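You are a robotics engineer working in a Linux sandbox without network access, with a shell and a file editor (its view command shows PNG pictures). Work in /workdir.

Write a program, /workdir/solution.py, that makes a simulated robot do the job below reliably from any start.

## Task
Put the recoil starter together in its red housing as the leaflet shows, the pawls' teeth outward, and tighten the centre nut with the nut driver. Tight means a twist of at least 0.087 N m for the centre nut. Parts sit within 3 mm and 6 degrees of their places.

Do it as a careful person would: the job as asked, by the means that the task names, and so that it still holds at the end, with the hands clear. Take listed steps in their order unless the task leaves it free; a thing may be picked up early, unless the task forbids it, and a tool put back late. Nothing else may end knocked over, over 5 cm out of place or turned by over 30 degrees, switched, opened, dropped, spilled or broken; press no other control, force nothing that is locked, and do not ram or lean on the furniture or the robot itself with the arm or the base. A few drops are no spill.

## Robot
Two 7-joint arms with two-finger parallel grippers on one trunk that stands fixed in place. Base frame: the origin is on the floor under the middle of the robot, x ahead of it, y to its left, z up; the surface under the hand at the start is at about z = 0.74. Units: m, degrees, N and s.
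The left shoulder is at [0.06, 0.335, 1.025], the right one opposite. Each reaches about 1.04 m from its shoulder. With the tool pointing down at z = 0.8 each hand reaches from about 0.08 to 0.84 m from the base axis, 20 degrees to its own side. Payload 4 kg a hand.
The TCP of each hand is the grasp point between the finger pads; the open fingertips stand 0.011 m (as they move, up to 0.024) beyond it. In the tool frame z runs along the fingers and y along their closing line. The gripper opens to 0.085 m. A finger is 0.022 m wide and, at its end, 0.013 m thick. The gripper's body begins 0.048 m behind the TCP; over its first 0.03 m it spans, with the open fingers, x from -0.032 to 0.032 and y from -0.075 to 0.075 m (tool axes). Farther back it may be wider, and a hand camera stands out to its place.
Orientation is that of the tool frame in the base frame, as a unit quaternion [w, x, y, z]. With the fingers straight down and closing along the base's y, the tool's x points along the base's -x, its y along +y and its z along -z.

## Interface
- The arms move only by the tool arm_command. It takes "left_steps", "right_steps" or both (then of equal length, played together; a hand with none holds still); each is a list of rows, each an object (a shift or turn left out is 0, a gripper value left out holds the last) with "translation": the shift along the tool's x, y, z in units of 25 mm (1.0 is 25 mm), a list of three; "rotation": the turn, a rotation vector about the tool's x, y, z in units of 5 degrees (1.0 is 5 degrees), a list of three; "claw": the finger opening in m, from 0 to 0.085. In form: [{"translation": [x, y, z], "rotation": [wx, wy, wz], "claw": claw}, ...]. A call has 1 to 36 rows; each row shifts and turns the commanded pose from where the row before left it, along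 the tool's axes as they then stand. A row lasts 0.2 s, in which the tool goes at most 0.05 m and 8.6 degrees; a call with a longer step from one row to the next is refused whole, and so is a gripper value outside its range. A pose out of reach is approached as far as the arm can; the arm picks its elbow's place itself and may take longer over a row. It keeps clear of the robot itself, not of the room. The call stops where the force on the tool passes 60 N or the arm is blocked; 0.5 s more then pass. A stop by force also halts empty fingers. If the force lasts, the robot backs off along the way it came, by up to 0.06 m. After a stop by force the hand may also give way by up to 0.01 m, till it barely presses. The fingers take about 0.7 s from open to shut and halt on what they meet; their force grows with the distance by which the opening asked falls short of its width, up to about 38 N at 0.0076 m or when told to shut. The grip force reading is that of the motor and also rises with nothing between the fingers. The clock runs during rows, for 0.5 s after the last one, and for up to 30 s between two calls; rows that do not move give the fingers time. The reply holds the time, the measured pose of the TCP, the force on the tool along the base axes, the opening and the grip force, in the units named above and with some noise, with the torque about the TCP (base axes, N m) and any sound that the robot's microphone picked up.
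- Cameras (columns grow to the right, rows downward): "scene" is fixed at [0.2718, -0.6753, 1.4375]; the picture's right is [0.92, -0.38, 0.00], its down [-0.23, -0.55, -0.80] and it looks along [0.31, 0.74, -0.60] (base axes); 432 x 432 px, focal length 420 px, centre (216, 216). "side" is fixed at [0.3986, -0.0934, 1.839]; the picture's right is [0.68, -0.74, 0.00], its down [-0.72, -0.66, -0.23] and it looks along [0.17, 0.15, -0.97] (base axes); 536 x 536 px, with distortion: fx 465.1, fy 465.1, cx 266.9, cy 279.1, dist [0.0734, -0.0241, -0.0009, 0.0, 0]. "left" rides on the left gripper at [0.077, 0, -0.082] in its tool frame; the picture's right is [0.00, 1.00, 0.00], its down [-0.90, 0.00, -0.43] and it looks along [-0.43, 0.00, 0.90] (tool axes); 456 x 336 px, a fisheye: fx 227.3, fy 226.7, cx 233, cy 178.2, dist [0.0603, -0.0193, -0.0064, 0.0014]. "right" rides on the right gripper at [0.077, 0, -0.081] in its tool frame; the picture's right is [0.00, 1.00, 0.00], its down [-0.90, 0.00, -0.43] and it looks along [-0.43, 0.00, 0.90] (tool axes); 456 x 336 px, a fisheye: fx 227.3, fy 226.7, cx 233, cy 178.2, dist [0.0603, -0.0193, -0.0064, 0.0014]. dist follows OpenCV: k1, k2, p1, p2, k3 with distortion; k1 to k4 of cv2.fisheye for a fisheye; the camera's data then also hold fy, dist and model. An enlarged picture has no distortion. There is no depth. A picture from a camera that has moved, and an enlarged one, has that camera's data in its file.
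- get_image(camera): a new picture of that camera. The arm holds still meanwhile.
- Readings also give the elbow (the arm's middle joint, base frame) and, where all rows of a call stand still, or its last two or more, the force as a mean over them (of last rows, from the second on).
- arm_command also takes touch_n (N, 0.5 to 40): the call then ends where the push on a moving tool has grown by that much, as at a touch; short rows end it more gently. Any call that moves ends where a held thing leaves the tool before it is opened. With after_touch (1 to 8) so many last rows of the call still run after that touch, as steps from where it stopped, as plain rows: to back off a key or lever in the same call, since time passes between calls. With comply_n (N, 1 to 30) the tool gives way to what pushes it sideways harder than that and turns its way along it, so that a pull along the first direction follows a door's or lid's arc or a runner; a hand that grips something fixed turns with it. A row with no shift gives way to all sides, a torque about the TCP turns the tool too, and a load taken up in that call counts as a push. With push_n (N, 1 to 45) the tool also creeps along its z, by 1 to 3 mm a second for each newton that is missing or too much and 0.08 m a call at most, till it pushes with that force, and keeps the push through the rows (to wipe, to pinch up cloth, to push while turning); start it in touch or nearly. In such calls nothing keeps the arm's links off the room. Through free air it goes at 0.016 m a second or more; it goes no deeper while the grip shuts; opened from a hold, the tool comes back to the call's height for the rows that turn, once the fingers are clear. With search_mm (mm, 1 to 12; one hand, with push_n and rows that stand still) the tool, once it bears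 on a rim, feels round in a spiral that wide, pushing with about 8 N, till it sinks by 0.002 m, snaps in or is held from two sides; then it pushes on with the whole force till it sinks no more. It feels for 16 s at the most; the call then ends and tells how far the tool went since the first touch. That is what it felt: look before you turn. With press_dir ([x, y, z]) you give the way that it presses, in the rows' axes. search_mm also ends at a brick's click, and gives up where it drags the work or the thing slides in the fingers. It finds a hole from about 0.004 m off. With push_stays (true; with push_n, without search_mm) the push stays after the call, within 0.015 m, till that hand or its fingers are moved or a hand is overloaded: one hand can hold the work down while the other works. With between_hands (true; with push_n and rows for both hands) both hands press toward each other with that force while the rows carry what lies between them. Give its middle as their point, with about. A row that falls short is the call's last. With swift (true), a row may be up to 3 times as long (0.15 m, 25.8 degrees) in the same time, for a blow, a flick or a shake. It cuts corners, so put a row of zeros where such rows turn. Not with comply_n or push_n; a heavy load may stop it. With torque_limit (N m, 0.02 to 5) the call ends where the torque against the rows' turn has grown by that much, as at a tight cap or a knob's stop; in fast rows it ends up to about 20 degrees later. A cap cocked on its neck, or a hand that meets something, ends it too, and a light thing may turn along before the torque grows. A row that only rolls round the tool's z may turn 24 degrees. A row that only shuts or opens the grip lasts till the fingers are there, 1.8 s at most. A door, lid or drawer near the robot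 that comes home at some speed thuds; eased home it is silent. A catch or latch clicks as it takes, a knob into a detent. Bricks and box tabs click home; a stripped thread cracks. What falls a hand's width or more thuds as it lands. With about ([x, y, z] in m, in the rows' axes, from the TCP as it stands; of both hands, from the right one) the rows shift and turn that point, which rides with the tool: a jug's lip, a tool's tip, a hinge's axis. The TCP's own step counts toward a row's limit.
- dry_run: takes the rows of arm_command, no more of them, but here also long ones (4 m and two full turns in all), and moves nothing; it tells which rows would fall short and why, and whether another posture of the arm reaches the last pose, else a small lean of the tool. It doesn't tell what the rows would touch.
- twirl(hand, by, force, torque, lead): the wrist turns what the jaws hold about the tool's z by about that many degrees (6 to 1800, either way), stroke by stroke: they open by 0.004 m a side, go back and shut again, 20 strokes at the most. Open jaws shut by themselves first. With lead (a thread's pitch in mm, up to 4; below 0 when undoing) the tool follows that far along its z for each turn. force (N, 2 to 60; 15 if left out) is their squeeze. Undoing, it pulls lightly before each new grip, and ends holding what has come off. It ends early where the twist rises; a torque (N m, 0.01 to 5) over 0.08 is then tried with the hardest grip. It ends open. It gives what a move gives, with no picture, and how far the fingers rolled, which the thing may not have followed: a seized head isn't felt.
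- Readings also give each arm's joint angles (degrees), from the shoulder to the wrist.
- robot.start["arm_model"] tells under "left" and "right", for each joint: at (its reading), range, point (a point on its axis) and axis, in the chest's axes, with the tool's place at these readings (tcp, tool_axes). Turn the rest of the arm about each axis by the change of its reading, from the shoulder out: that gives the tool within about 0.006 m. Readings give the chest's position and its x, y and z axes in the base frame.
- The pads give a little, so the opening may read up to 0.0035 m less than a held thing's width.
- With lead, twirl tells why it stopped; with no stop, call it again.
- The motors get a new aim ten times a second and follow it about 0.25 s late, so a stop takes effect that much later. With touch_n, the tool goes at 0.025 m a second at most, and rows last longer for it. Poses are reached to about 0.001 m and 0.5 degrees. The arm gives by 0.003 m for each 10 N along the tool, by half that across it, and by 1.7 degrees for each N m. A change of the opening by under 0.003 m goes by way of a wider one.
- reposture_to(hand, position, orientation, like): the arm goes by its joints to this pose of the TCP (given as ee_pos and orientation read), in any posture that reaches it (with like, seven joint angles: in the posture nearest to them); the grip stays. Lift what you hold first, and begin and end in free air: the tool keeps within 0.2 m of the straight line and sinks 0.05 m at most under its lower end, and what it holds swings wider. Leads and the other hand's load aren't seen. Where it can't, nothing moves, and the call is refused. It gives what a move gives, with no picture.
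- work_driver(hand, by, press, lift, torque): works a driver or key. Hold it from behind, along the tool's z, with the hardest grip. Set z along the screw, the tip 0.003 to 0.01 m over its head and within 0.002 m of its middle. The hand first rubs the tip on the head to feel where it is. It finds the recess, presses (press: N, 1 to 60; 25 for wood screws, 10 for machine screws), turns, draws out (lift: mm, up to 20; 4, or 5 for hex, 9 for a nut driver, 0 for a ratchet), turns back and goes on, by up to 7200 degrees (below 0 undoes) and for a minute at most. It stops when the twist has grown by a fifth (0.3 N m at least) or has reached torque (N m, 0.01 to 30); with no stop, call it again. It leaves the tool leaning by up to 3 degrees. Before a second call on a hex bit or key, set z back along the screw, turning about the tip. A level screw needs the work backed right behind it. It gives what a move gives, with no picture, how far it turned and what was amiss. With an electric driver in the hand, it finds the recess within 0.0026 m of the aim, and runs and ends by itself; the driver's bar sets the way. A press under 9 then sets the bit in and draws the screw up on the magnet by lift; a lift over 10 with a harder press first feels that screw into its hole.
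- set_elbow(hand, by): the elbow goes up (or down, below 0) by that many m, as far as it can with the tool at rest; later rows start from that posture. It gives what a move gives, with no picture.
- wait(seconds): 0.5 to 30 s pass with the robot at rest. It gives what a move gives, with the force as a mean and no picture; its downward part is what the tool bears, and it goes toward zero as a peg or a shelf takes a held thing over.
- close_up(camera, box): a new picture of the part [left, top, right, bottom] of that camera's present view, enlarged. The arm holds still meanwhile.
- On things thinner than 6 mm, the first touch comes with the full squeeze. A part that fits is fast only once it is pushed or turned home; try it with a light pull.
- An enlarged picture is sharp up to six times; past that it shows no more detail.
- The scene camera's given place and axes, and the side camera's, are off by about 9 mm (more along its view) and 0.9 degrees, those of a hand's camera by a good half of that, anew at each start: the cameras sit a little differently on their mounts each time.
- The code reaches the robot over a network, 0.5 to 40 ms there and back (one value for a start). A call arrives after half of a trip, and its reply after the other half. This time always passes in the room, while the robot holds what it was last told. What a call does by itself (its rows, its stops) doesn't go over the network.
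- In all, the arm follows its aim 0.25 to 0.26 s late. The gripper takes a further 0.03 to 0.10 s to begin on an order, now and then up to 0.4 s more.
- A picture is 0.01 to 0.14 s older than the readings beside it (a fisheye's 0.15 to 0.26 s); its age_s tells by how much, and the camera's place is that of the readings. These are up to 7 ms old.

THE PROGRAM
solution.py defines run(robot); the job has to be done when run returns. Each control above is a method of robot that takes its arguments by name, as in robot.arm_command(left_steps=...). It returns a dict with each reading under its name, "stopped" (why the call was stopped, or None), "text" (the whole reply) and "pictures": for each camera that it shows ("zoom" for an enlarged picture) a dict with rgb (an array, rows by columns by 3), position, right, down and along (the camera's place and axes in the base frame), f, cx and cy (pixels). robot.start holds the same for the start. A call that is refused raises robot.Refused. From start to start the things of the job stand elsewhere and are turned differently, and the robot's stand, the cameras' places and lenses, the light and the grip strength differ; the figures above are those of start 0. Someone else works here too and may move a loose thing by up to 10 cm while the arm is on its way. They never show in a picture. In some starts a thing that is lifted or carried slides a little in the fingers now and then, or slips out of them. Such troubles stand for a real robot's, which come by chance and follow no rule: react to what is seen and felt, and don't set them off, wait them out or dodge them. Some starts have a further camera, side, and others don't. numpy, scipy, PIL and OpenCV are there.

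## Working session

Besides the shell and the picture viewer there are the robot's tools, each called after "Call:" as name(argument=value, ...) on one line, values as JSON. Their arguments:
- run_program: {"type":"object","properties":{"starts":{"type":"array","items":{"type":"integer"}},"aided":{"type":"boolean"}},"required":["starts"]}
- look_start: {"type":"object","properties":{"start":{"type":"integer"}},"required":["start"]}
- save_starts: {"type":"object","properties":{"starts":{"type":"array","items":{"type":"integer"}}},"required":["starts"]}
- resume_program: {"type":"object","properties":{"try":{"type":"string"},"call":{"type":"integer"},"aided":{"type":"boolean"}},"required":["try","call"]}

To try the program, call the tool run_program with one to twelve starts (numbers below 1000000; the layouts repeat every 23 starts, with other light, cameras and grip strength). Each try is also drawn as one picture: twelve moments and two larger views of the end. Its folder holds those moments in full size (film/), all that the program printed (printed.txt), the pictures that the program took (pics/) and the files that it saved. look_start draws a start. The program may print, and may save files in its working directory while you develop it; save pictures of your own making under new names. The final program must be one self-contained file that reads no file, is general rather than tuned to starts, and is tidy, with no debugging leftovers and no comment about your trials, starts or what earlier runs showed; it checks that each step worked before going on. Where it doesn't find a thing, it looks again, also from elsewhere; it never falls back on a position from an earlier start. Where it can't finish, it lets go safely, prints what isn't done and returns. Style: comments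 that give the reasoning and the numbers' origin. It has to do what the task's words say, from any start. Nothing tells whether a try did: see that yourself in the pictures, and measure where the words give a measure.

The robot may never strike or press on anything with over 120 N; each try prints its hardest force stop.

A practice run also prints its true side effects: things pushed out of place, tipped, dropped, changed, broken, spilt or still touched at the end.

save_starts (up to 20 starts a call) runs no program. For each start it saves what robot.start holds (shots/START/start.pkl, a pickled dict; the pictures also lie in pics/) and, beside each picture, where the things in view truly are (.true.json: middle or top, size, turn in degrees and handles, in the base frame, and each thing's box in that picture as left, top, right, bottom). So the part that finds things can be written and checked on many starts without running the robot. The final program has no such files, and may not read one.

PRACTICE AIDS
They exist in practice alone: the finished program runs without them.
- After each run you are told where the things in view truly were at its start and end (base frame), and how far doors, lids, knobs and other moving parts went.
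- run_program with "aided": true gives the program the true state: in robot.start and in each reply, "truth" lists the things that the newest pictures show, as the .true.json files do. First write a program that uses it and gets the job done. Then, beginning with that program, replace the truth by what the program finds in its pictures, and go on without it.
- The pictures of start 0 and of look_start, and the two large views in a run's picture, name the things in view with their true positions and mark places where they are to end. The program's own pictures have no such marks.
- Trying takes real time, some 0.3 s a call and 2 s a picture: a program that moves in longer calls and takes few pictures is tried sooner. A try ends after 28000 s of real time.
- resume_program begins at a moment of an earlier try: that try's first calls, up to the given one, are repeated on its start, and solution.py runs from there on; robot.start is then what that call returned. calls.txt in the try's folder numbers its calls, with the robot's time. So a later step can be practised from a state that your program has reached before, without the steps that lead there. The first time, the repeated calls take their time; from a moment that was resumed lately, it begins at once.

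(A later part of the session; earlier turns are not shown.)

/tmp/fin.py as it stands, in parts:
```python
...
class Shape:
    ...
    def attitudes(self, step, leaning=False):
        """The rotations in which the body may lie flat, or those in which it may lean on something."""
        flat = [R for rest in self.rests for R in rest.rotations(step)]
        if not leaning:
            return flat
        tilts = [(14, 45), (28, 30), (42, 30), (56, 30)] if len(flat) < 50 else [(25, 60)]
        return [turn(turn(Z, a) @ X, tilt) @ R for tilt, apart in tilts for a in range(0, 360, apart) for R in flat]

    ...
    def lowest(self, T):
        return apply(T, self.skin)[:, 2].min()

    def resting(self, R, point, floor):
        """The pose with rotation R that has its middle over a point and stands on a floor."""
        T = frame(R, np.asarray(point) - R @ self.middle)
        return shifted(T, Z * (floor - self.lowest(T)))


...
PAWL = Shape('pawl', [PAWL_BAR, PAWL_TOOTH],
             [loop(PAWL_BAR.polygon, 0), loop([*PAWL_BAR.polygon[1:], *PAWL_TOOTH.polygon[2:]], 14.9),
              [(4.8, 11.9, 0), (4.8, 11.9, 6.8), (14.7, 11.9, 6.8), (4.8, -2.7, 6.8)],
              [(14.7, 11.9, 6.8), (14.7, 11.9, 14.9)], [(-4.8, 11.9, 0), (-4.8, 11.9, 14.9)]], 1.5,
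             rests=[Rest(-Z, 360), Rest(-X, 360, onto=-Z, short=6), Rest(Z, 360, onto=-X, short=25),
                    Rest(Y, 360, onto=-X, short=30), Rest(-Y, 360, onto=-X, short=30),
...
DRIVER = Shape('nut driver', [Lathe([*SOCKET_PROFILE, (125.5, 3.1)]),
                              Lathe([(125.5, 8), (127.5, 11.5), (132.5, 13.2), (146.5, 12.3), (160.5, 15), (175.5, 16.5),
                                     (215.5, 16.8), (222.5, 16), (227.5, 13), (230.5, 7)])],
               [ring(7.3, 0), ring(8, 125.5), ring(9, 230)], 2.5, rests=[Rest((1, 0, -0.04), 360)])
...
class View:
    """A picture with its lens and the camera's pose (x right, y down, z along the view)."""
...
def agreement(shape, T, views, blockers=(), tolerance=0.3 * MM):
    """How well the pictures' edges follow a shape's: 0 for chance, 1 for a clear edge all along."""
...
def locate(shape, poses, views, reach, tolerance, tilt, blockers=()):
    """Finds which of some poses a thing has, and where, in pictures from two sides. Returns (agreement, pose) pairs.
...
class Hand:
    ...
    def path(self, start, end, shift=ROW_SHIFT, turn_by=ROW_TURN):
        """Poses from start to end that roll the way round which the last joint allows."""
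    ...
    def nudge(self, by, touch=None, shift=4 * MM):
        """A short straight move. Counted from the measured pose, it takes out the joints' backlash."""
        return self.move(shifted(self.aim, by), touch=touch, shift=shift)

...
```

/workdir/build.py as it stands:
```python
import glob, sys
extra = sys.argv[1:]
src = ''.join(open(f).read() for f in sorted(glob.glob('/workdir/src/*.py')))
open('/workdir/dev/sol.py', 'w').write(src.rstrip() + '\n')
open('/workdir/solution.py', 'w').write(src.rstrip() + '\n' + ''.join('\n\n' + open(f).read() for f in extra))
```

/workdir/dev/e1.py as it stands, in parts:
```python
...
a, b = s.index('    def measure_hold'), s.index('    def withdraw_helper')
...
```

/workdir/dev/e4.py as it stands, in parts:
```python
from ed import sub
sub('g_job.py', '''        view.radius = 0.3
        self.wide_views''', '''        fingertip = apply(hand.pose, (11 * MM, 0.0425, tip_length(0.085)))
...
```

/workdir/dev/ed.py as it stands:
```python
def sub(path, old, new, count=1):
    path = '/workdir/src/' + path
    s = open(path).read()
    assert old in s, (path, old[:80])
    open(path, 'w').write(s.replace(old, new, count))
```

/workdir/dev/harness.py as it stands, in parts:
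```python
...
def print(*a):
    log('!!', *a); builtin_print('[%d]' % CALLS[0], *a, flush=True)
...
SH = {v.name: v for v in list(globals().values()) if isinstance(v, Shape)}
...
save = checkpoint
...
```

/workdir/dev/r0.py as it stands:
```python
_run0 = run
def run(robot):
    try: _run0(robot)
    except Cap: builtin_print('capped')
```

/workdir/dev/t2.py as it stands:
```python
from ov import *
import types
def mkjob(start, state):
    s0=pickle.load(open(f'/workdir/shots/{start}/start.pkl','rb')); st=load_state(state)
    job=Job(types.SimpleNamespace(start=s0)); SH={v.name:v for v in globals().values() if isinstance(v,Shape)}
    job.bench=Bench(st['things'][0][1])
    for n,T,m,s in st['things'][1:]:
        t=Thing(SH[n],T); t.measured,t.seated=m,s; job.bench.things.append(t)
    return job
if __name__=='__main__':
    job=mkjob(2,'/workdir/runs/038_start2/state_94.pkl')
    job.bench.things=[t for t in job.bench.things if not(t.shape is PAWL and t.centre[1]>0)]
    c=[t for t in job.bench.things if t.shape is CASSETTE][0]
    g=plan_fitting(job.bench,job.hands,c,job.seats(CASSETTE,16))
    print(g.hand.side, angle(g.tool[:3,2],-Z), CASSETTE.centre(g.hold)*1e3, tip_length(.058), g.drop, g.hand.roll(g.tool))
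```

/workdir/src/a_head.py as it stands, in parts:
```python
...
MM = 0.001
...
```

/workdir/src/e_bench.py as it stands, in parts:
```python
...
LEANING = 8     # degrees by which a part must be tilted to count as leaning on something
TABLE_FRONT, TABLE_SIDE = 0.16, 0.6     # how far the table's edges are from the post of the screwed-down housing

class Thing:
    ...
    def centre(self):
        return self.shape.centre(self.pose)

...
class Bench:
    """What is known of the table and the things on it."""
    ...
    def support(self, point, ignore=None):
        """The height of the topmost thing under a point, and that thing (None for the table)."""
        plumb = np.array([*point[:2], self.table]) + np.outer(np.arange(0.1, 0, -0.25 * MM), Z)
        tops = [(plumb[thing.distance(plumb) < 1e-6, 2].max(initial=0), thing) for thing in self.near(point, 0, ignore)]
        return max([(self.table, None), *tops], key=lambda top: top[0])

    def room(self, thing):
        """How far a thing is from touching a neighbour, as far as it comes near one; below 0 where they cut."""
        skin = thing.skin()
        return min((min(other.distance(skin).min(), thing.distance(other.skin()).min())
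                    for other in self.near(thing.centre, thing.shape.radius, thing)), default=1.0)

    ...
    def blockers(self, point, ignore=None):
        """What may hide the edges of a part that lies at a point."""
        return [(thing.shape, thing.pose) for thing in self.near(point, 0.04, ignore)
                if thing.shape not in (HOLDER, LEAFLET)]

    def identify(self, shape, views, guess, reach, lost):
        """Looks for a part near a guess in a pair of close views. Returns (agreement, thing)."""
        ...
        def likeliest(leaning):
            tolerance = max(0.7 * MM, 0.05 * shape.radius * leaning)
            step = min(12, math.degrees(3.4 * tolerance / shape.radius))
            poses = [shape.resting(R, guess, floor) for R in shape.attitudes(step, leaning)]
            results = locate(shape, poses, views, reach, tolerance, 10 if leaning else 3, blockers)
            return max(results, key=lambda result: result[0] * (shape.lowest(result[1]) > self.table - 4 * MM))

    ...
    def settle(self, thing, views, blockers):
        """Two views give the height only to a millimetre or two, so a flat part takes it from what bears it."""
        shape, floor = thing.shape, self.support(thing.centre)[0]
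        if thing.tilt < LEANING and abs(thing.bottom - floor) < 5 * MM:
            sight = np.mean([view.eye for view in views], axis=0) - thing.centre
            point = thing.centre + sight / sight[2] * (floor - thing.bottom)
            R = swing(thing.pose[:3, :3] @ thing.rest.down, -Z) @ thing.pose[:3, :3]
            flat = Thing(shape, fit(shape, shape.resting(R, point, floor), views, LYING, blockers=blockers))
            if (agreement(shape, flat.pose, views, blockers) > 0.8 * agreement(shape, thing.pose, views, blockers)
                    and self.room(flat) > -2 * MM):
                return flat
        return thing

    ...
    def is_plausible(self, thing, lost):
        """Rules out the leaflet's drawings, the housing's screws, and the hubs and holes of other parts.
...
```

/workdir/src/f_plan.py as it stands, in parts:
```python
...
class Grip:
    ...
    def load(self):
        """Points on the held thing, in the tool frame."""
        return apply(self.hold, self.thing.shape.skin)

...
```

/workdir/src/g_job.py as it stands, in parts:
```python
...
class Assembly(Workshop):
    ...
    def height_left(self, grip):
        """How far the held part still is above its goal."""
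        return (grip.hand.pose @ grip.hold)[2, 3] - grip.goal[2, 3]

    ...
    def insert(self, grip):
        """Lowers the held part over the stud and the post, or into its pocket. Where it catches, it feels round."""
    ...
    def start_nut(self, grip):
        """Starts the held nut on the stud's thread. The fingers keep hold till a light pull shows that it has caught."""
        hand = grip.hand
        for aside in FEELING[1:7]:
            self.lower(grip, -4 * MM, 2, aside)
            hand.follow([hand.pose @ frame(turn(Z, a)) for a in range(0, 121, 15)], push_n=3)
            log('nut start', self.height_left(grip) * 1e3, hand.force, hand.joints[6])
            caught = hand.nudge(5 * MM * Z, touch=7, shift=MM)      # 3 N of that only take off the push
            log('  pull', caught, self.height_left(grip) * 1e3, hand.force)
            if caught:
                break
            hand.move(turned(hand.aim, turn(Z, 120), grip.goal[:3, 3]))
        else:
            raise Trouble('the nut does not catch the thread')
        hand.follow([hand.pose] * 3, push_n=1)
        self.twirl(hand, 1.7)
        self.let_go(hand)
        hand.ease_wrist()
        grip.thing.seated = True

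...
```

```bash
cd /workdir; for r in 058_start16 058_start17; do echo == $r; grep -v "^      " runs/$r/log.txt | cut -c1-200 | grep -v "confirm\|coils\|CHECK\|hover\|whole\|  stop arm_command stopped in row . (.* hand): the force on" | sed 's/ \[\] *$//' ; done | head -230
```

```text
== 058_start16
[57 108]   leaning? 0.68 0.68 1 [0.5452, 0.2066, 0.7536]
[57 108] inspect rope reel 0.68 [0.5447, 0.2059, 0.7549] 0 0
[62 143] inspect guide plate 0.93 [0.7162, -0.3008, 0.746] 0 0
[67 154] inspect spring cassette 0.9 [0.7239, 0.2292, 0.746] 0 0
[72 174] inspect blue washer 0.94 [0.604, -0.2387, 0.7664] 0 0
[76 183] inspect steel washer 0.95 [0.6057, -0.2986, 0.7649] 0 0
[80 216] inspect pawl 0.83 [0.5519, -0.3855, 0.7632] 0 0
[84 250] inspect pawl 0.82 [0.4278, -0.1062, 0.7474] 0 0
[88 268] inspect friction spring 0.89 [0.6916, -0.3591, 0.746] 0 0
[92 279] inspect centre nut 0.73 [0.5616, -0.4581, 0.7423] 0 0
[92 279] stock 
[99 291] grip spring cassette [ 0.28 -0.54 -0.24] -1.6
[101 296] inhand spring cassette 0.73 [-0.08 -0.02  0.19] [ 0.17 -0.06  0.02] [0.5567, -0.0502, 0.849]
[107 303] insert spring cassette [0. 0.] 14.2 14.0 [-0.8  0.7 -0.2] [-0.17 -0.24]
[113 310] seat spring cassette 0.94 [ 0.77 -0.07  0.  ] 0.6 -0.2 [0.0, 0.0]
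[120 321] grip blue washer [0.15 0.73 0.  ] 0.0
[122 325] inhand blue washer 0.86 [-0.37 -0.22  0.42] [ 0.13 -0.37  0.03] [0.5543, -0.0511, 0.8464]
[128 332] insert blue washer [0. 0.] 1.6 1.4 [ 0.1 -0.9 -0.1] [0.12 0.34]
[134 339] seat blue washer 0.9 [ 0.74  0.49 -0.73] 3.6 -0.1 [0.28, 0.3]
[141 351] grip rope reel [ 0.43 -0.31 -0.06] 0.4
[143 356] inhand rope reel 0.84 [ 0.09 -0.15  0.21] [ 0.21  0.35 -0.09] [0.5549, -0.0489, 0.8591]
[149 364] insert rope reel [0. 0.] -0.0 0.0 [0.5 1.  0.3] [ 0.78 -0.69]
[155 372] seat rope reel 0.84 [ 0.66 -0.95 -0.06] 0.6 0.2 [0.0, 0.0]
[162 384] grip pawl [ 0.42 -0.09 -0.58] 0.3
[164 389] inhand pawl 0.81 [-0.21 -0.23  0.58] [-0.07 -2.3  -0.6 ] [0.5542, -0.0184, 0.8173]
[168 392] insert pawl [0. 0.] 0.1 0.0 [0.1 0.7 0.9] [-0.49  0.75]
[174 400] seat pawl 0.73 [-0.6   0.17  0.71] 2.9 -1.1 [0.3, 0.3]
[180 408] grip pawl [ 0.37 -0.17 -0.83] 0.2
[182 417] inhand pawl 0.84 [-0.32 -0.09  0.29] [-0.06  0.83 -0.1 ] [0.558, -0.083, 0.8197]
[186 420] insert pawl [0. 0.] 0.2 0.0 [-0.7 -0.6  1.1] [-0.65  0.35]
[193 434] seat pawl 0.88 [-1.27  0.96  0.59] 1.4 0.2 [0.3, 0.3]
[201 443] grip friction spring [-0.84 -0.47 -0.39] -12.0
[202 444] !! Trying again, as the fingers did not close on the friction spring as planned.
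[208 451] inspect friction spring 0.0 [0.6988, -0.3347, 0.7611] 1 3
[244 508] inspect guide plate 0.9 [0.7165, -0.301, 0.746] 0 0
[248 528] inspect friction spring 0.88 [0.6487, -0.4488, 0.746] 0 0
[248 528] stock 
[248 528] !! Trying again, as the friction spring was not where it was thought to be.
[256 541] grip friction spring [-0.48  0.27 -0.99] 0.5
[258 546] inhand friction spring 0.74 [-0.16 -0.2   1.09] [-0.19 -1.34 -0.05] [0.5539, -0.0504, 0.8476]
[264 552] insert friction spring [0. 0.] 0.0 0.0 [-1.1 -0.1  3. ] [ 0.02 -0.35]
[270 559] seat friction spring 0.89 [ 0.04 -0.51  0.14] 0.6 0.4 [0.3, 0.3]
[276 568] grip guide plate [-0.72 -0.51  0.32] 0.8
[278 571] inhand guide plate 0.81 [-0.58 -0.21 -0.08] [ 0.08  0.37 -0.17] [0.5538, -0.0512, 0.8513]
[283 576] insert guide plate [0. 0.] 0.8 0.0 [-1.   0.5 -0.3] [ 0.08 -0.04]
[289 582] seat guide plate 0.93 [ 0.77 -0.27 -0.12] 0.7 3.8 [0.0, 0.0]
[293 587] inspect steel washer 0.96 [0.6058, -0.2987, 0.7647] 0 0
[299 593] grip steel washer [-0.59 -0.05  0.51] -0.2
[301 597] inhand steel washer 0.79 [-0.12 -0.21 -0.39] [0.14 1.06 0.  ] [0.5545, -0.0501, 0.8457]
[305 600] insert steel washer [0. 0.] 9.0 3.1 [-0.2  0.3 -0.6] [-0.    0.44]
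[308 603] insert steel washer [0. 0.] 3.1 3.1 [-0.7 -1.7  1. ] [-0.18 -0.11]
[314 608] seat steel washer 0.96 [ 0.34  0.07 -0.75] 1.6 -0.4 [0.3, 0.3]
[318 613] inspect centre nut 0.73 [0.562, -0.458, 0.7423] 0 0
[325 620] grip centre nut [ 0.17  0.09 -0.09] 0.2
[327 625] inhand centre nut 0.79 [ 0.03 -0.2  -0.47] [-0.02  0.04 -0.29] [0.5535, -0.0493, 0.8487]
[331 628] insert centre nut [0. 0.] 0.3 0.0 [ 1.  -0.9  0.7] [0.13 0.13]
[333 634] nut start -1.7283 [-0.2  0.4  3.5] -70.5
[334 635]   pull True -1.6286 [-0.4  0.7 -2.1]
[336 681] twirl 1.7 {'fingers rolled': 612.0, 'strokes': 5} [ 0.36  0.31 20.62]
[344 696] nut 0.69 [ 0.18 -0.08 -5.17] 40.4436
[349 751] twirl 2 {'fingers rolled': 720.0, 'strokes': 5} [-0.04 -0.99 17.02]
[350 800] twirl 1.43 {'fingers rolled': 514.0, 'strokes': 4} [ 0.16 -0.49 17.02]
[358 814] nut 0.73 [ 0.1  -0.09 -8.15] 5.9808
[362 818] nut 0.72 [ 0.24  0.14 -7.88] 5.7902
[367 844]   stop twirl the twist at the wrist rose to the torque asked for
[367 844] twirl 0.72 {'stopped': 'the twist at the wrist rose to the torque asked for', 'fingers rolled': 153.0, 'strokes': 3} [-0.04 -0.09 16.72]
[368 855]   stop twirl the twist at the wrist rose to the torque asked for
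[368 855] twirl 0.3 {'stopped': 'the twist at the wrist rose to the torque asked for', 'fingers rolled': 2.0, 'strokes': 2} [-0.24  0.01 16.62]
[374 866] nut 0.71 [-0.02 -0.07 -7.77] 28.5438
[378 870] reel 0.8 -3.6
[389 887] reel 0.81 3.3
[393 893] inspect driver 0.66 [0.6983, -0.0801, 0.754] 90.4191
[393 893] work left [ 0.    0.   12.75] 0.0 (52.0009988588066, -23.999001141193403) [0.6983, -0.0801, 0.754]
[400 912] grip nut driver [ 0.32  0.25 -0.85] -0.6
[408 926] sight 0.72 [0.64, 0.71] [0.55, 0.57] tip [ 1.98  1.52 -1.35] nut [-0.08 -0.73 -7.03] 38 neck [ 0.72  0.16 14.24] 0.0274 
[418 940]   hook 52:[ 1.3 -0.2 -0.8] 50:[ 0.2  0.4 -1. ] 42:[ 0.   0.2 -0.6] 34:[-0.2 -0.4 -1. ] 26:[-0.9 -0.6 -2.5] 23:[-0.9  0.3 -4.4]
[420 945] stroke 23 -24 -24 None [ 0.5 -0.5 -4.7] [-0.04, -0.01, 0.07]
[423 947] try True False [None, None, None, None]
[428 951] sight 0.74 [0.64, 0.69] [0.46, 0.52] tip [-1.86  1.4   0.13] nut [-0.08 -0.6  -7.29] 52 neck [ 0.74 -0.33 13.95] 0.0274 
[436 962]   hook 53:[ 1.4 -0.6 -0.8] 51:[-0.1 -0.2 -1. ] 43:[-0.1 -0.2 -3. ] 40:[-0.3  0.3 -5.1]
[438 966] stroke 40 -24 -24 None [ 0.3  1.4 -6.8] [0.22, -0.06, 0.15]
[441 969] try True False [None, None, None, None]
[446 973] sight 0.74 [0.63, 0.69] [0.46, 0.5] tip [-0.57  0.17  0.3 ] nut [-0.1  -0.94 -7.2 ] 52 neck [ 0.81 -1.25 13.12] 0.0274 
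[455 986]   hook 53:[ 2.  -0.6 -0.8] 51:[ 0.4  0.8 -1. ] 43:[ 0.   0.8 -2.2] 35:[-0.3  0.6 -3.5] 32:[-0.2  0.3 -4.2]
[457 990]   stop arm_command stopped in row 8 (left hand): the torque grew by the amount asked; the commanded pose is now the measured one
[457 990] stroke 32 -21 -24 stopped in row 8 (left hand): the torque grew by t [ 0.2  1.3 -1. ] [0.07, 0.1, -0.07]
[459 992]   stop arm_command stopped in row 1 (left hand): the torque grew by the amount asked; the commanded pose is now the measured one
[459 992] stroke -17 -23 -24 stopped in row 1 (left hand): the torque grew by t [-0.8 -0.3 -0.9] [0.05, -0.07, 0.11]
[462 994] try True True [None, None, None, None]
[466 1010]   stop arm_command stopped in row 12 (left hand): the force on the tool changed
[473 1023] inspect driver 0.66 [0.6984, -0.0804, 0.754] 91.7673
[473 1023] driver off 0.0011 1.3538
[477 1030] reel 0.79 -0.9
[477 1030] !! The starter is assembled and its nut is tight.
== 058_start17
[57 106] inspect rope reel 0.9 [0.5359, 0.2199, 0.755] 0 0
[62 124] inspect guide plate 0.88 [0.6914, -0.3024, 0.7461] 0 0
[67 136] inspect spring cassette 0.0 [0.7899, 0.1748, 0.7461] 0 0
[71 141]   leaning? 0.06 0.19 27 [0.5143, -0.0884, 0.7548]
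[71 141] inspect spring cassette 0.06 [0.5178, -0.0914, 0.7571] 1 1
[76 165] inspect blue washer 0.94 [0.5869, -0.2428, 0.7665] 0 0
[80 174] inspect steel washer 0.92 [0.5879, -0.3026, 0.765] 0 0
[84 208] inspect pawl 0.87 [0.481, -0.352, 0.7633] 0 0
[88 242] inspect pawl 0.83 [0.6935, -0.2628, 0.7456] 5 9
[92 260] inspect friction spring 0.84 [0.7628, -0.2895, 0.7461] 0 0
[96 272] inspect centre nut 0.74 [0.4959, -0.0774, 0.7584] 0 0
[131 324] inspect spring cassette 0.83 [0.79, 0.1746, 0.7461] 0 0
[131 324] stock 
[131 324] relocate centre nut False left [0.4909, 0.0996, 0.7401]
[137 334] grip centre nut [-0.33 -0.6  -0.58] 0.0
[139 337] inhand centre nut 0.63 [-0.02  0.12 -0.21] [ 0.01 -4.65  0.34] [0.4897, 0.101, 0.7564]
[150 352] grip spring cassette [-0.4   0.38  0.26] -1.6
[152 357] inhand spring cassette 0.74 [-0.11  0.17  0.42] [ 0.24  0.22 -0.21] [0.5566, -0.0506, 0.8488]
[158 364] insert spring cassette [0. 0.] 12.4 13.0 [-0.5  0.5 -0.7] [ 0.17 -0.37]
[164 370] seat spring cassette 0.94 [-0.01 -0.33 -0.41] 0.9 -0.1 [0.0, 0.0]
[173 385] grip blue washer [-0.7   0.62 -0.4 ] -0.4
[175 388] inhand blue washer 0.86 [-0.11 -0.22  0.48] [ 0.2  -0.95  0.02] [0.5541, -0.0511, 0.8446]
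[181 396] insert blue washer [0. 0.] 1.0 1.4 [ 0.3 -0.2  0.5] [0.71 0.76]
[187 402] seat blue washer 0.91 [0.06 1.   0.28] 3.0 0.0 [0.25, 0.21]
[195 416] grip rope reel [ 0.59  0.38 -0.05] 0.3
[197 420] inhand rope reel 0.82 [-0.26  0.28  0.27] [-0.22  0.46 -0.13] [0.5542, -0.0504, 0.8583]
[203 428] insert rope reel [0. 0.] 0.4 0.0 [-1.1  1.6 -0.4] [ 0.3  -0.11]
[209 435] seat rope reel 0.9 [ 0.53 -0.46  0.07] 0.3 -0.1 [0.0, 0.0]
[216 449] grip pawl [0.01 0.61 0.22] 0.1
[218 453] inhand pawl 0.83 [ 0.09 -0.07  0.21] [-0.12 -2.28  0.24] [0.557, -0.0827, 0.8186]
[222 457] insert pawl [0. 0.] 3.9 0.0 [-0.4  0.7  0.7] [1.16 0.24]
[225 459] insert pawl [0. 0.] 0.3 0.0 [0.5 0.  0.6] [-0.04  0.54]
[231 467] seat pawl 0.86 [-0.3   1.32  1.4 ] 0.7 0.3 [0.3, 0.3]
[231 467] relocate pawl False right [0.6871, -0.2264, 0.7486]
[238 475] grip pawl [-0.43  0.36  0.17] -0.4
[240 478] inhand pawl 0.85 [0.3356, -0.132, 0.8661] [ 0.07 -2.21 -1.42] [0.692, -0.221, 0.7572]
[249 488] inspect pawl 0.83 [0.6918, -0.2207, 0.7441] 5 0
[249 488] relocate pawl True right [0.6995, -0.2245, 0.7575]
[255 498] grip pawl [ 0.11 -0.05  0.5 ] 0.9
[257 506] inhand pawl 0.23 [3.14 0.1  1.1 ] [  0.01 -19.45   0.34] [0.6926, -0.223, 0.7678]
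[257 506] !! Trying again, as the pawl has shifted in the fingers.
[270 529] inspect pawl 0.8 [0.694, -0.2271, 0.752] 3 0
[270 529] relocate pawl True right [0.6971, -0.2262, 0.7502]
[277 541] grip pawl [-0.38 -0.13 -0.23] 0.4
[279 545] inhand pawl 0.82 [ 0.01 -0.05 -0.22] [-0.13 -1.53  0.06] [0.6913, -0.2211, 0.7703]
[289 557] inspect pawl 0.82 [0.6902, -0.225, 0.7498] 1 0
[289 557] relocate pawl True right [0.6912, -0.2163, 0.7406]
[296 572] grip pawl [-0.16  0.07 -1.18] 0.2
[298 577] inhand pawl 0.91 [ 0.01 -0.04  1.68] [ 0.01 -1.03  0.29] [0.6909, -0.2195, 0.7614]
[309 595] inspect pawl 0.89 [0.6921, -0.2225, 0.7475] 0 0
[315 605] grip pawl [ 0.47 -0.45  0.57] 0.3
[317 613] inhand pawl 0.82 [-0.38  0.08 -0.02] [ 0.15 -0.09  0.19] [0.5553, -0.0187, 0.8189]
[321 616] insert pawl [0. 0.] 0.8 0.0 [0.7 0.1 0. ] [-0.53  0.03]
[328 630] seat pawl 0.73 [-0.53 -0.94  0.9 ] 2.5 0.2 [0.3, 0.3]
[335 639] grip friction spring [ 0.01  0.54 -0.09] 0.0
[337 643] inhand friction spring 0.74 [-0.2  -0.18  0.08] [ 0.04 -1.13 -0.03] [0.5535, -0.0522, 0.8501]
[343 649] insert friction spring [0. 0.] 0.1 0.0 [-0.7 -0.1 -0.4] [0.31 0.37]
[349 656] seat friction spring 0.87 [0.33 0.73 0.54] 0.6 0.0 [0.3, 0.3]
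[356 665] grip guide plate [-0.5  -0.48 -0.38] 0.2
[358 669] inhand guide plate 0.85 [-0.25 -0.21 -0.24] [-0.03  1.11 -0.09] [0.556, -0.05, 0.8502]
[363 674] insert guide plate [0. 0.] 0.3 0.0 [ 1.5  0.2 -0.3] [-0.41  0.32]
[369 680] seat guide plate 0.94 [-0.47  0.58 -0.56] 0.4 -1.1 [0.0, 0.0]
[375 688] grip steel washer [ 0.37  0.17 -0.43] -0.3
[377 691] inhand steel washer 0.82 [ 0.13 -0.21  0.04] [ 0.01  0.88 -0.02] [0.5535, -0.0522, 0.8457]
[381 695] insert steel washer [0. 0.] 3.7 3.1 [ 0.1 -0.2  0.2] [0.04 0.45]
[387 700] seat steel washer 0.96 [-0.19  0.42 -0.79] 1.2 -0.2 [0.3, 0.2]
[391 705] inspect centre nut 0.75 [0.4905, 0.0985, 0.7424] 0 0
[397 712] grip centre nut [ 0.51 -0.51  0.42] 0.3
[398 715]   stop arm_command stopped in row 11 (right hand): the held thing left the tool; the commanded pose is now the measured one
[398 715] !! Trying again, as the right hand stopped in row 11 (right hand): the held thing left the tool; the commanded pose is now the measured one.
[404 722]   leaning? 0.32 0.3 36 [0.5288, 0.0185, 0.7615]
[404 722] inspect centre nut 0.32 [0.5215, 0.0139, 0.7609] 1 0
[439 786] inspect centre nut 0.72 [0.5012, 0.0741, 0.7424] 0 0
[439 786] stock 
[439 786] !! Trying again, as the centre nut was not where it was thought to be.
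[441 788] relocate centre nut False left [0.5009, 0.0996, 0.7401]
[447 798] grip centre nut [-0.32 -0.39 -0.18] 0.0
[449 800] inhand centre nut 0.57 [ 0.16  0.27 -0.21] [-0.1   5.91  0.26] [0.5003, 0.0991, 0.7584]
[459 812] inspect centre nut 0.75 [0.5009, 0.0985, 0.7424] 0 0
[465 819] grip centre nut [ 0.96 -0.39  0.11] 0.5
[467 824] inhand centre nut 0.72 [-0.05  0.21 -0.2 ] [-0.01  2.87  0.13] [0.5554, -0.0491, 0.847]
[471 827] insert centre nut [0. 0.] 0.6 0.0 [1.5 1.1 1. ] [-0.27  0.12]
[473 832] nut start -1.3431 [1.3 1.  4.2] 138.9
[474 834]   pull False -1.3491 [ 4.3 -2.2 -3.9]
[477 842] nut start -1.2406 [ 2.7 -2.4  2.8] 138.9
[478 844]   pull True -1.2441 [ 2.3 -2.   0. ]
[480 898] twirl 1.7 {'fingers rolled': 612.0, 'strokes': 5} [ 1.17  1.38 21.42]
[487 908] nut 0.74 [ 0.38 -0.05 -4.5 ] 47.9885
[492 970] twirl 2 {'fingers rolled': 720.0, 'strokes': 6} [ 0.07  0.28 17.22]
[493 1029]   stop twirl the twist at the wrist rose to the torque asked for
[493 1029] twirl 2 {'stopped': 'the twist at the wrist rose to the torque asked for', 'fingers rolled': 625.0, 'strokes': 6} [ 0.17  0.88 16.82]
[494 1044]   stop twirl the twist at the wrist rose to the torque asked for
[494 1044] twirl 0.36 {'stopped': 'the twist at the wrist rose to the torque asked for', 'fingers rolled': 59.0, 'strokes': 2} [-0.03  0.18 16.82]
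[496 1059]   stop twirl the twist at the wrist rose to the torque asked for
[496 1059] twirl 0.16 {'stopped': 'the twist at the wrist rose to the torque asked for', 'fingers rolled': 46.0, 'strokes': 2} [-0.03  0.08 16.42]
[502 1067] nut 0.75 [ 0.23 -0.   -7.84] 18.5315
[506 1072] nut 0.74 [ 0.5  -0.16 -8.7 ] 17.7253
[517 1089] nut 0.73 [ 0.11  0.09 -7.91] 16.4819
[521 1094] nut 0.74 [-0.04 -0.05 -7.48] 17.5024
[528 1113]   stop twirl the twist at the wrist rose to the torque asked for
[528 1113] twirl 1.12 {'stopped': 'the twist at the wrist rose to the torque asked for', 'fingers rolled': 0.0, 'strokes': 2} [-0.03  0.28 16.62]
[534 1122] nut 0.73 [ 0.12 -0.02 -8.07] 16.3158
[538 1127] reel 0.85 -4.4
[549 1145] reel 0.84 0.1
[560 1162] reel 0.85 2.8
[565 1175] inspect driver 0.7 [0.7345, -0.1308, 0.7541] 100.3344
[565 1175] work left [ 0.    0.   12.75] 0.0 (52.038914918267885, -23.961085081732115) [0.7345, -0.1308, 0.7541]
[572 1194] grip nut driver [0.4507, 0.5261, 0.838] -0.9
[580 1209] sight 0.73 [0.55, 0.65] [0.49, 0.53] tip [ 1.35 -0.44  1.4 ] nut [ 0.38 -0.35 -7.97] 23 neck [-1.23  0.65 13.91] 0.0271 
[591 1225]   hook 43:[ 0.8  0.2 -0. ] 41:[-0.   0.6  0.1] 33:[-1.   0.2  0.2] 25:[-1.5 -0.6  0.2] 17:[-1.8 -0.1 -1.9] 9:[-1.8 -0.9 -3.6] 6:[-1.5  0.7 -4.2]
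[593 1228] stroke 6 -24 -24 None [-1.3 -2.4 -2.1] [-0.26, 0.21, 0.08]
[596 1230] try True False [None, None, None, None]
[601 1234] sight 0.73 [0.56, 0.65] [0.51, 0.47] tip [-0.89 -0.46 -0.32] nut [ 0.31 -0.13 -7.95] 51 neck [-1.02  0.53 14.22] 0.0271 
[609 1244]   hook 52:[ 0.9  0.  -0.3] 50:[ 0.1  1.3 -0.6] 42:[-0.7 -1.1 -2.4] 39:[-0.3  0.9 -4.7]
[611 1248]   stop arm_command stopped in row 9 (left hand): the torque grew by the amount asked; the commanded pose is now the measured one
[611 1248] stroke 39 -18 -24 stopped in row 9 (left hand): the torque grew by t [ 0.1  0.6 -0.4] [-0.07, 0.16, -0.09]
[613 1250]   stop arm_command stopped in row 2 (left hand): the torque grew by the amount asked; the commanded pose is now the measured one
[613 1250] stroke -14 -21 -24 stopped in row 2 (left hand): the torque grew by t [ 0.5  0.2 -1.5] [0.01, 0.02, 0.03]
[616 1254] try True True [None, None, None, None]
[627 1284] inspect driver 0.68 [0.7348, -0.1338, 0.7541] 99.0435
[627 1284] driver off 0.0026 1.2781
[631 1291] reel 0.81 -0.5
[631 1291] !! The starter is assembled and its nut is tight.
```

```bash
cd /workdir/dev && cat ov.py | head -60; cat > t11.py <<'EOF'
from t2 import *
import sys
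d=pickle.load(open(sys.argv[1],'rb')); SH={v.name:v for v in globals().values() if isinstance(v,Shape)}
B=Bench(d['things'][0][1])
for n,T,m,s in d['things'][1:]:
    t=Thing(SH[n],T); t.measured,t.seated=m,s; B.things.append(t); print(n,t.centre.round(3),T[:3,3].round(3))
views=[]
for v in d['views']:
    w=View.__new__(View); w.__dict__.update(v); w.fields={}; views.append(w)
shape=SH[d['shape']]
score,t=B.identify(shape,views,d['guess'],d['reach'],d['lost'])
print(score,t.centre,B.room(t),t.bottom-B.table,B.is_plausible(t,False),B.support(t.centre), agreement(shape,t.pose,views))
EOF
python3 - <<'EOF'
import re
s=open('/workdir/dev/ov.py').read()
print('log' in s)
EOF
python3 t11.py ../runs/058_start17/look_67.pkl
```

```text
import sys,pickle,json; sys.path.insert(0,'/workdir/dev')
from sol import *
from PIL import Image
np.set_printoptions(suppress=True, precision=2, linewidth=200)
def load_state(p):
    return pickle.load(open(p,'rb'))
def view(run, name, st, side):
    j=json.load(open(f'{run}/pics/{name}.json')); j['rgb']=np.array(Image.open(f'{run}/pics/{name}.png').convert('RGB'))
    mount, cturn, aim, lens, sh = st['hands'][side]
    return j, mount, cturn, lens
if __name__=='__main__':
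    run='/workdir/runs/036_start1'; st=load_state(run+'/state_394.pkl')
    for s in st['hands']:
        m=st['hands'][s][0]; print(s, m[:3,3]*1e3, rotvec(m[:3,:3]))
    for n,T,m,s in st['things']: print(n, T[:3,3]*1e3, round(heading(T[:3,0]),1), s)
    print(open(run+'/pics/457_zoom.json').read())
False
leaflet [ 0.98 -0.17  0.83] [ 0.85 -0.14  0.74]
holder [ 0.54 -0.3   0.75] [ 0.54 -0.3   0.74]
rope reel [0.54 0.22 0.76] [0.54 0.22 0.74]
guide plate [ 0.69 -0.3   0.75] [ 0.69 -0.3   0.74]Traceback (most recent call last):
  File "/workdir/dev/t11.py", line 11, in <module>
    score,t=B.identify(shape,views,d['guess'],d['reach'],d['lost'])
            ~~~~~~~~~~^^^^^^^^^^^^^^^^^^^^^^^^^^^^^^^^^^^^^^^^^^^^^
  File "/workdir/dev/sol.py", line 1070, in identify
    log('  coils', agreement(COILS, up, views, blockers))
    ^^^
NameError: name 'log' is not defined
```

```bash
cd /workdir/dev && sed -i 's/^import sys$/import sys, sol; sol.log=print/' t11.py && python3 t11.py ../runs/058_start17/look_67.pkl; grep -n "leaflet\|nut driver" ../runs/058_start17/log.txt | head; python3 - <<'EOF'
import pickle,glob
import numpy as np
for f in sorted(glob.glob('/workdir/runs/058_start17/survey_*.pkl')):
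    d=pickle.load(open(f,'rb')); print(f,[(n,T[:3,3].round(3)) for n,T,*_ in d['things'] if n=='leaflet'])
EOF
```

```text
leaflet [ 0.98 -0.17  0.83] [ 0.85 -0.14  0.74]
holder [ 0.54 -0.3   0.75] [ 0.54 -0.3   0.74]
rope reel [0.54 0.22 0.76] [0.54 0.22 0.74]
guide plate [ 0.69 -0.3   0.75] [ 0.69 -0.3   0.74]
  coils 0.942609540338757
0.0 [0.79 0.17 0.75] 1.0 -1.8282307667760733e-06 True (np.float64(0.7400796663267615), None) 0.7558298555915046
10:[71 141] confirm nut driver [1.82]
21:      leaflet [0.982, -0.168, 0.831] rest 0
25:      nut driver [0.735, -0.129, 0.754] rest 0
121:[435 750] confirm nut driver [1.81]
133:      leaflet [0.98, -0.171, 0.831] rest 0
135:      nut driver [0.734, -0.129, 0.754] rest 0
178:[568 1189] hover nut driver 0.5 [ 0.23  0.29 -0.  ]
179:[572 1194] grip nut driver [0.4507, 0.5261, 0.838] -0.9
/workdir/runs/058_start17/survey_127.pkl [('leaflet', array([ 0.846, -0.139,  0.74 ]))]
/workdir/runs/058_start17/survey_435.pkl []
/workdir/runs/058_start17/survey_52.pkl []
```

View /workdir/runs/058_start17/film.png

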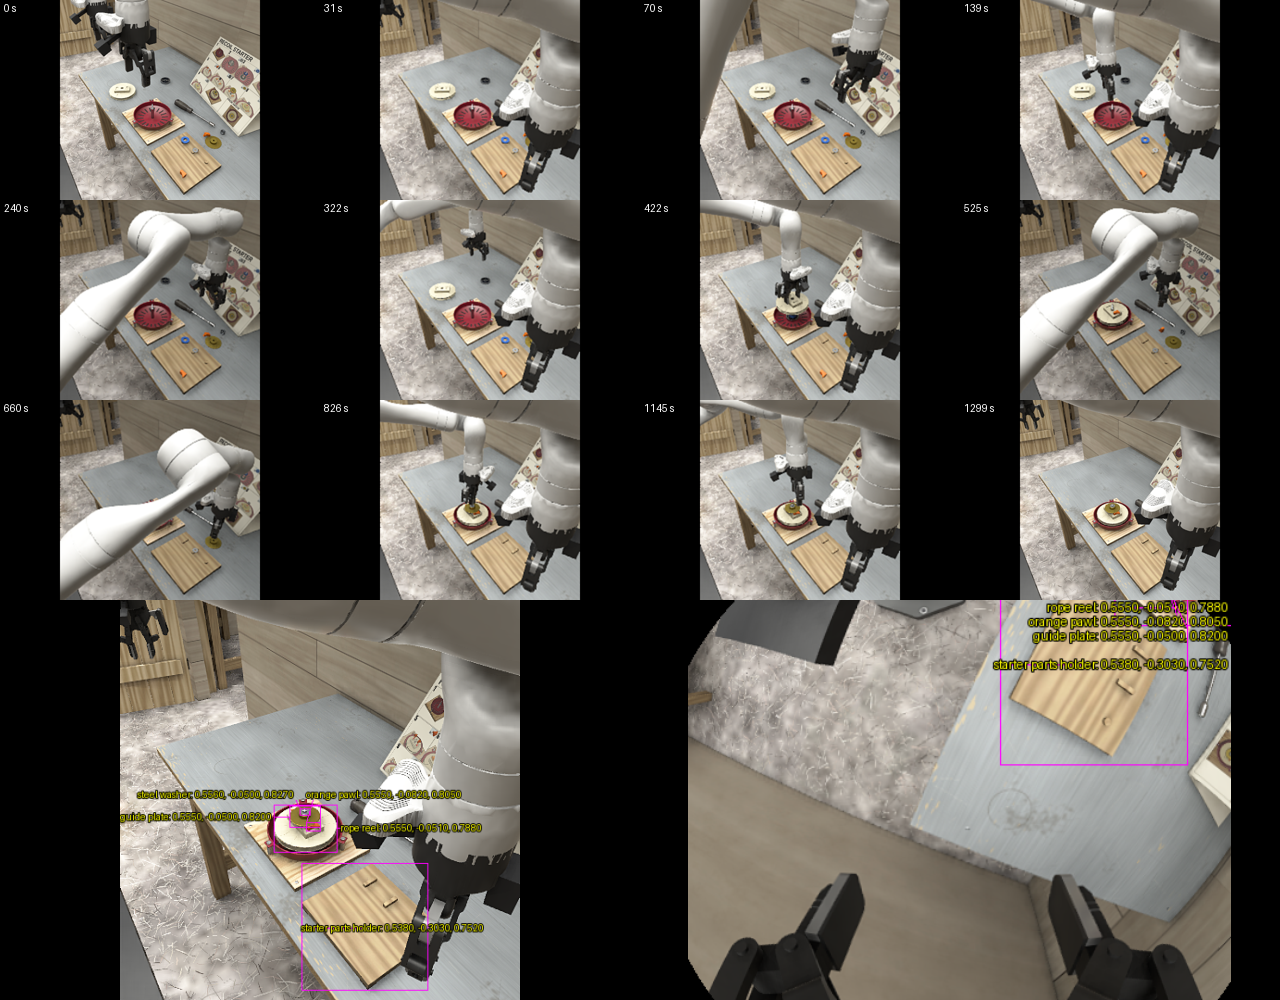

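```bash
cd /workdir/dev && cat >> t11.py <<'EOF'
guess=d['guess']; blockers, floor = B.blockers(guess), B.support(guess)[0]
poses = [shape.resting(R, guess, floor) for R in shape.attitudes(12)]
for s,T in locate(shape, poses, views, d['reach'], .7*MM, 3, blockers): print(round(s,2), shape.centre(T)*1e3, (shape.lowest(T)-B.table)*1e3, T[:3,2])
print(guess*1e3, [ (v.eye-guess).round(3) for v in views])
Image.fromarray(np.hstack([v.rgb for v in views])).save('/workdir/v/a.png')
EOF
python3 t11.py ../runs/058_start17/look_67.pkl | tail -5
```

```text
0.0 [0.79 0.17 0.75] 1.0 -1.8282307667760733e-06 True (np.float64(0.7400796663267615), None) 0.7558298555915046
0.0 [788.39 174.65 746.08] 0.0 [0. 0. 1.]
0.85 [792.21 175.55 740.43] -5.88624002587701 [-0.   -0.01 -1.  ]
0.86 [792.13 175.53 740.48] -5.862353512302687 [0.   0.01 1.  ]
[788.39 174.65 746.08] [array([-0.1 ,  0.03,  0.22]), array([-0.1 , -0.05,  0.21])]
```

View /workdir/v/a.png

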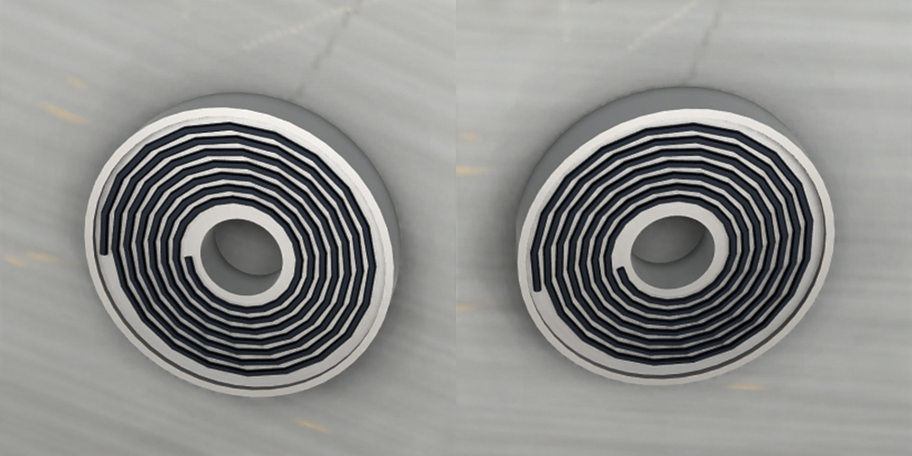

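```bash
cd /workdir/dev && nproc && cat > t12.py <<'EOF'
from t2 import *
import sys, sol, glob
from multiprocessing import Pool
sol.log=lambda *a: None
cv2.setNumThreads(1)
SH={v.name:v for v in globals().values() if isinstance(v,Shape)}
def load(f):
    d=pickle.load(open(f,'rb'))
    B=Bench(d['things'][0][1])
    for n,T,m,s in d['things'][1:]:
        t=Thing(SH[n],T); t.measured,t.seated=m,s; B.things.append(t)
    views=[]
    for v in d['views']:
        w=View.__new__(View); w.__dict__.update(v); w.fields={}; views.append(w)
    return d,B,views
def one(f):
    d,B,views=load(f); shape=SH[d['shape']]
    if shape in (DRIVER,PAWL): return
    guess=d['guess']; blockers, floor = B.blockers(guess), B.support(guess)[0]
    tol=.7*MM; poses = [shape.resting(R, guess, floor) for R in shape.attitudes(min(12, math.degrees(3.4*tol/shape.radius)))]
    s,T=max(locate(shape, poses, views, d['reach'], tol, 3, blockers),key=lambda r:r[0])
    if s>.6: return shape.name, round((shape.lowest(T)-B.support(shape.centre(T))[0])*1e3,1), f[-26:], shape.centre(T)[:2].round(2)
if __name__=='__main__':
    R=[r for r in Pool(4).map(one,sorted(glob.glob('/workdir/runs/05[0238]*/look_*.pkl'))) if r]
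    for n in set(r[0] for r in R): print(n,sorted(float(r[1]) for r in R if r[0]==n))
    print([r for r in R if abs(r[1])>3.5])
EOF
timeout 500 python3 t12.py
```

```text
2
rope reel [-2.7, -2.0, -1.7, -1.4, -1.1, -0.9, -0.9, -0.8, -0.8, -0.8, -0.8, -0.7, -0.7, -0.6, -0.6, -0.5, -0.5, -0.5, -0.3, -0.1]
centre nut [-1.1, -0.9, -0.9, -0.9, -0.8, -0.7, -0.6, -0.5, -0.4, -0.3, -0.3, -0.3, -0.3, -0.3, -0.2, -0.2, -0.1, -0.1, -0.0, 0.0, 0.1, 0.1, 0.2, 0.4, 0.5]
friction spring [-2.1, -0.9, -0.8, -0.6, -0.6, -0.5, -0.4, -0.4, -0.3, -0.1, -0.1, -0.0, -0.0, 0.1, 0.1, 0.2, 0.2, 0.3, 0.4, 0.4, 0.5]
steel washer [-1.9, -1.2, -0.9, -0.9, -0.8, -0.7, -0.7, -0.6, -0.6, -0.6, -0.4, -0.4, -0.1, -0.1, -0.1, 0.0, 0.0, 0.1, 1.0, 1.0]
spring cassette [-5.9, -5.0, -4.5, -4.3, -3.7, -3.1, -2.7, -2.6, -2.5, -2.2, -2.2, -2.1, -1.2, -1.2, -0.8, -0.5, -0.4, -0.3, -0.2, 0.0, 0.6]
guide plate [-1.3, -1.1, -1.0, -0.9, -0.9, -0.8, -0.8, -0.8, -0.8, -0.8, -0.8, -0.7, -0.6, -0.6, -0.4, -0.4, -0.4, -0.3, -0.3, -0.2, 0.3]
blue washer [-1.3, -0.9, -0.8, -0.5, -0.5, -0.4, -0.4, -0.4, -0.3, -0.3, -0.1, -0.0, -0.0, 0.1, 0.3, 0.3, 1.0]
[('spring cassette', np.float64(-5.0), 'ns/052_start0/look_135.pkl', array([0.79, 0.22])), ('spring cassette', np.float64(-4.3), 'ns/052_start0/look_213.pkl', array([0.79, 0.22])), ('spring cassette', np.float64(-4.5), 'uns/052_start0/look_67.pkl', array([0.79, 0.22])), ('spring cassette', np.float64(-3.7), 'ns/053_start13/look_67.pkl', array([0.78, 0.35])), ('spring cassette', np.float64(-5.9), 'ns/058_start17/look_67.pkl', array([0.79, 0.18]))]
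```

```bash
cd /workdir && python3 - <<'EOF'
import sys; sys.path.insert(0,'dev')
from ed import sub
sub('e_bench.py', "(shape.lowest(result[1]) > self.table - 4 * MM))", "(shape.lowest(result[1]) > self.table - TOO_LOW))")
sub('e_bench.py', "abs(thing.bottom - floor) < 5 * MM:", "-TOO_LOW < thing.bottom - floor < 5 * MM:")
sub('e_bench.py', "TABLE_FRONT, TABLE_SIDE =", "TOO_LOW = 10 * MM       # how much too low a part may seem where its shadow is taken for its lower edge\nTABLE_FRONT, TABLE_SIDE =")
sub('g_job.py', """            caught = hand.nudge(5 * MM * Z, touch=7, shift=MM)      # 3 N of that only take off the push
""", """            height = self.height_left(grip)
            # Of the pull, 3 N only take off the push. A loose nut rises by most of the way.
            caught = hand.nudge(5 * MM * Z, touch=7, shift=MM) or self.height_left(grip) < height + MM
""")
EOF
python3 build.py dev/harness.py dev/r0.py; cd dev; for f in 058_start17/look_67 052_start0/look_135 052_start0/look_213 052_start0/look_67; do python3 t11.py ../runs/$f.pkl | grep -A1 coils | tail -1; done
```

```text
0.8555526817431043 [0.79 0.17 0.75] 1.0 -1.7478458209652104e-06 True (np.float64(0.7400796663267615), None) 0.7545645830193749
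0.8270166270855277 [0.79 0.22 0.75] 1.0 -9.906325020292428e-07 True (np.float64(0.7397603631664033), None) 0.7625971677137491
0.8329266205847183 [0.79 0.22 0.75] 1.0 -1.7776904415178763e-06 True (np.float64(0.7397603631664033), None) 0.8494930094272328
0.8029541505786435 [0.79 0.22 0.75] 1.0 -8.284227496213603e-07 True (np.float64(0.7397603631664033), None) 0.8387665686995847
```

Call:
run_program(starts=[18,19])

```text
start 18: the program ran to its end; ended at 1210 s after 563 calls; force stops 0; side effects: none; picture: runs/059_start18/film.png
truly, at the start (base frame, m): spring cassette middle [0.53, 0.237, 0.746], turned 94.0 degrees; blue thrust washer middle [0.66, -0.138, 0.766], turned -92.0 degrees; rope reel middle [0.693, 0.347, 0.755], turned -87.0 degrees; orange pawl middle [0.686, 0.115, 0.763], turned -170.0 degrees; orange pawl middle [0.512, -0.308, 0.747], turned -144.0 degrees; friction spring middle [0.612, -0.128, 0.762], turned -42.0 degrees; guide plate middle [0.784, -0.242, 0.746], turned 133.0 degrees; steel washer middle [0.659, -0.198, 0.765], turned -92.0 degrees; starter parts holder middle [0.609, -0.197, 0.752], turned -92.0 degrees
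truly, at the end (base frame, m): spring cassette middle [0.656, 0.1, 0.762], turned 89.0 degrees; blue thrust washer middle [0.656, 0.1, 0.77], turned -55.0 degrees; rope reel middle [0.655, 0.1, 0.788], turned -92.0 degrees; orange pawl middle [0.654, 0.068, 0.805], turned -91.0 degrees; orange pawl middle [0.656, 0.132, 0.805], turned 89.0 degrees; friction spring middle [0.655, 0.099, 0.808], turned -111.0 degrees; guide plate middle [0.655, 0.1, 0.82], turned 165.0 degrees; steel washer middle [0.655, 0.099, 0.827], turned -64.0 degrees; centre nut middle [0.655, 0.1, 0.83], turned 108.0 degrees
[183] Trying again, as the right hand stopped in row 9 (right hand): the held thing left the tool; the commanded pose is now the measured one.
[249] Trying again, as the pawl was not where it was thought to be.
[405] Trying again, as the fingers lost the nut: the grip shut on nothing.
[559] The starter is assembled and its nut is tight.

start 19: the program ran to its end; ended at 950 s after 442 calls; force stops 0; side effects: none; picture: runs/059_start19/film.png
truly, at the start (base frame, m): spring cassette middle [0.77, 0.342, 0.746], turned -87.0 degrees; blue thrust washer middle [0.585, -0.148, 0.766], turned -96.0 degrees; rope reel middle [0.551, 0.403, 0.755], turned 86.0 degrees; orange pawl middle [0.561, 0.037, 0.763], turned -30.0 degrees; orange pawl middle [0.621, -0.041, 0.747], turned 152.0 degrees; friction spring middle [0.674, -0.19, 0.746], turned -71.0 degrees; guide plate middle [0.689, -0.301, 0.746], turned 94.0 degrees; steel washer middle [0.578, -0.207, 0.765], turned -96.0 degrees; starter parts holder middle [0.529, -0.202, 0.752], turned -96.0 degrees
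truly, at the end (base frame, m): spring cassette middle [0.556, 0.1, 0.762], turned -114.0 degrees; blue thrust washer middle [0.555, 0.1, 0.77], turned -80.0 degrees; rope reel middle [0.556, 0.1, 0.788], turned 89.0 degrees; orange pawl middle [0.555, 0.068, 0.805], turned -90.0 degrees; orange pawl middle [0.556, 0.132, 0.805], turned 89.0 degrees; friction spring middle [0.555, 0.101, 0.808], turned -96.0 degrees; guide plate middle [0.555, 0.101, 0.82], turned 123.0 degrees; steel washer middle [0.555, 0.1, 0.827], turned -70.0 degrees; centre nut middle [0.555, 0.1, 0.83], turned 155.0 degrees; starter parts holder middle [0.529, -0.202, 0.752], turned -96.0 degrees
[438] The starter is assembled and its nut is tight.
```

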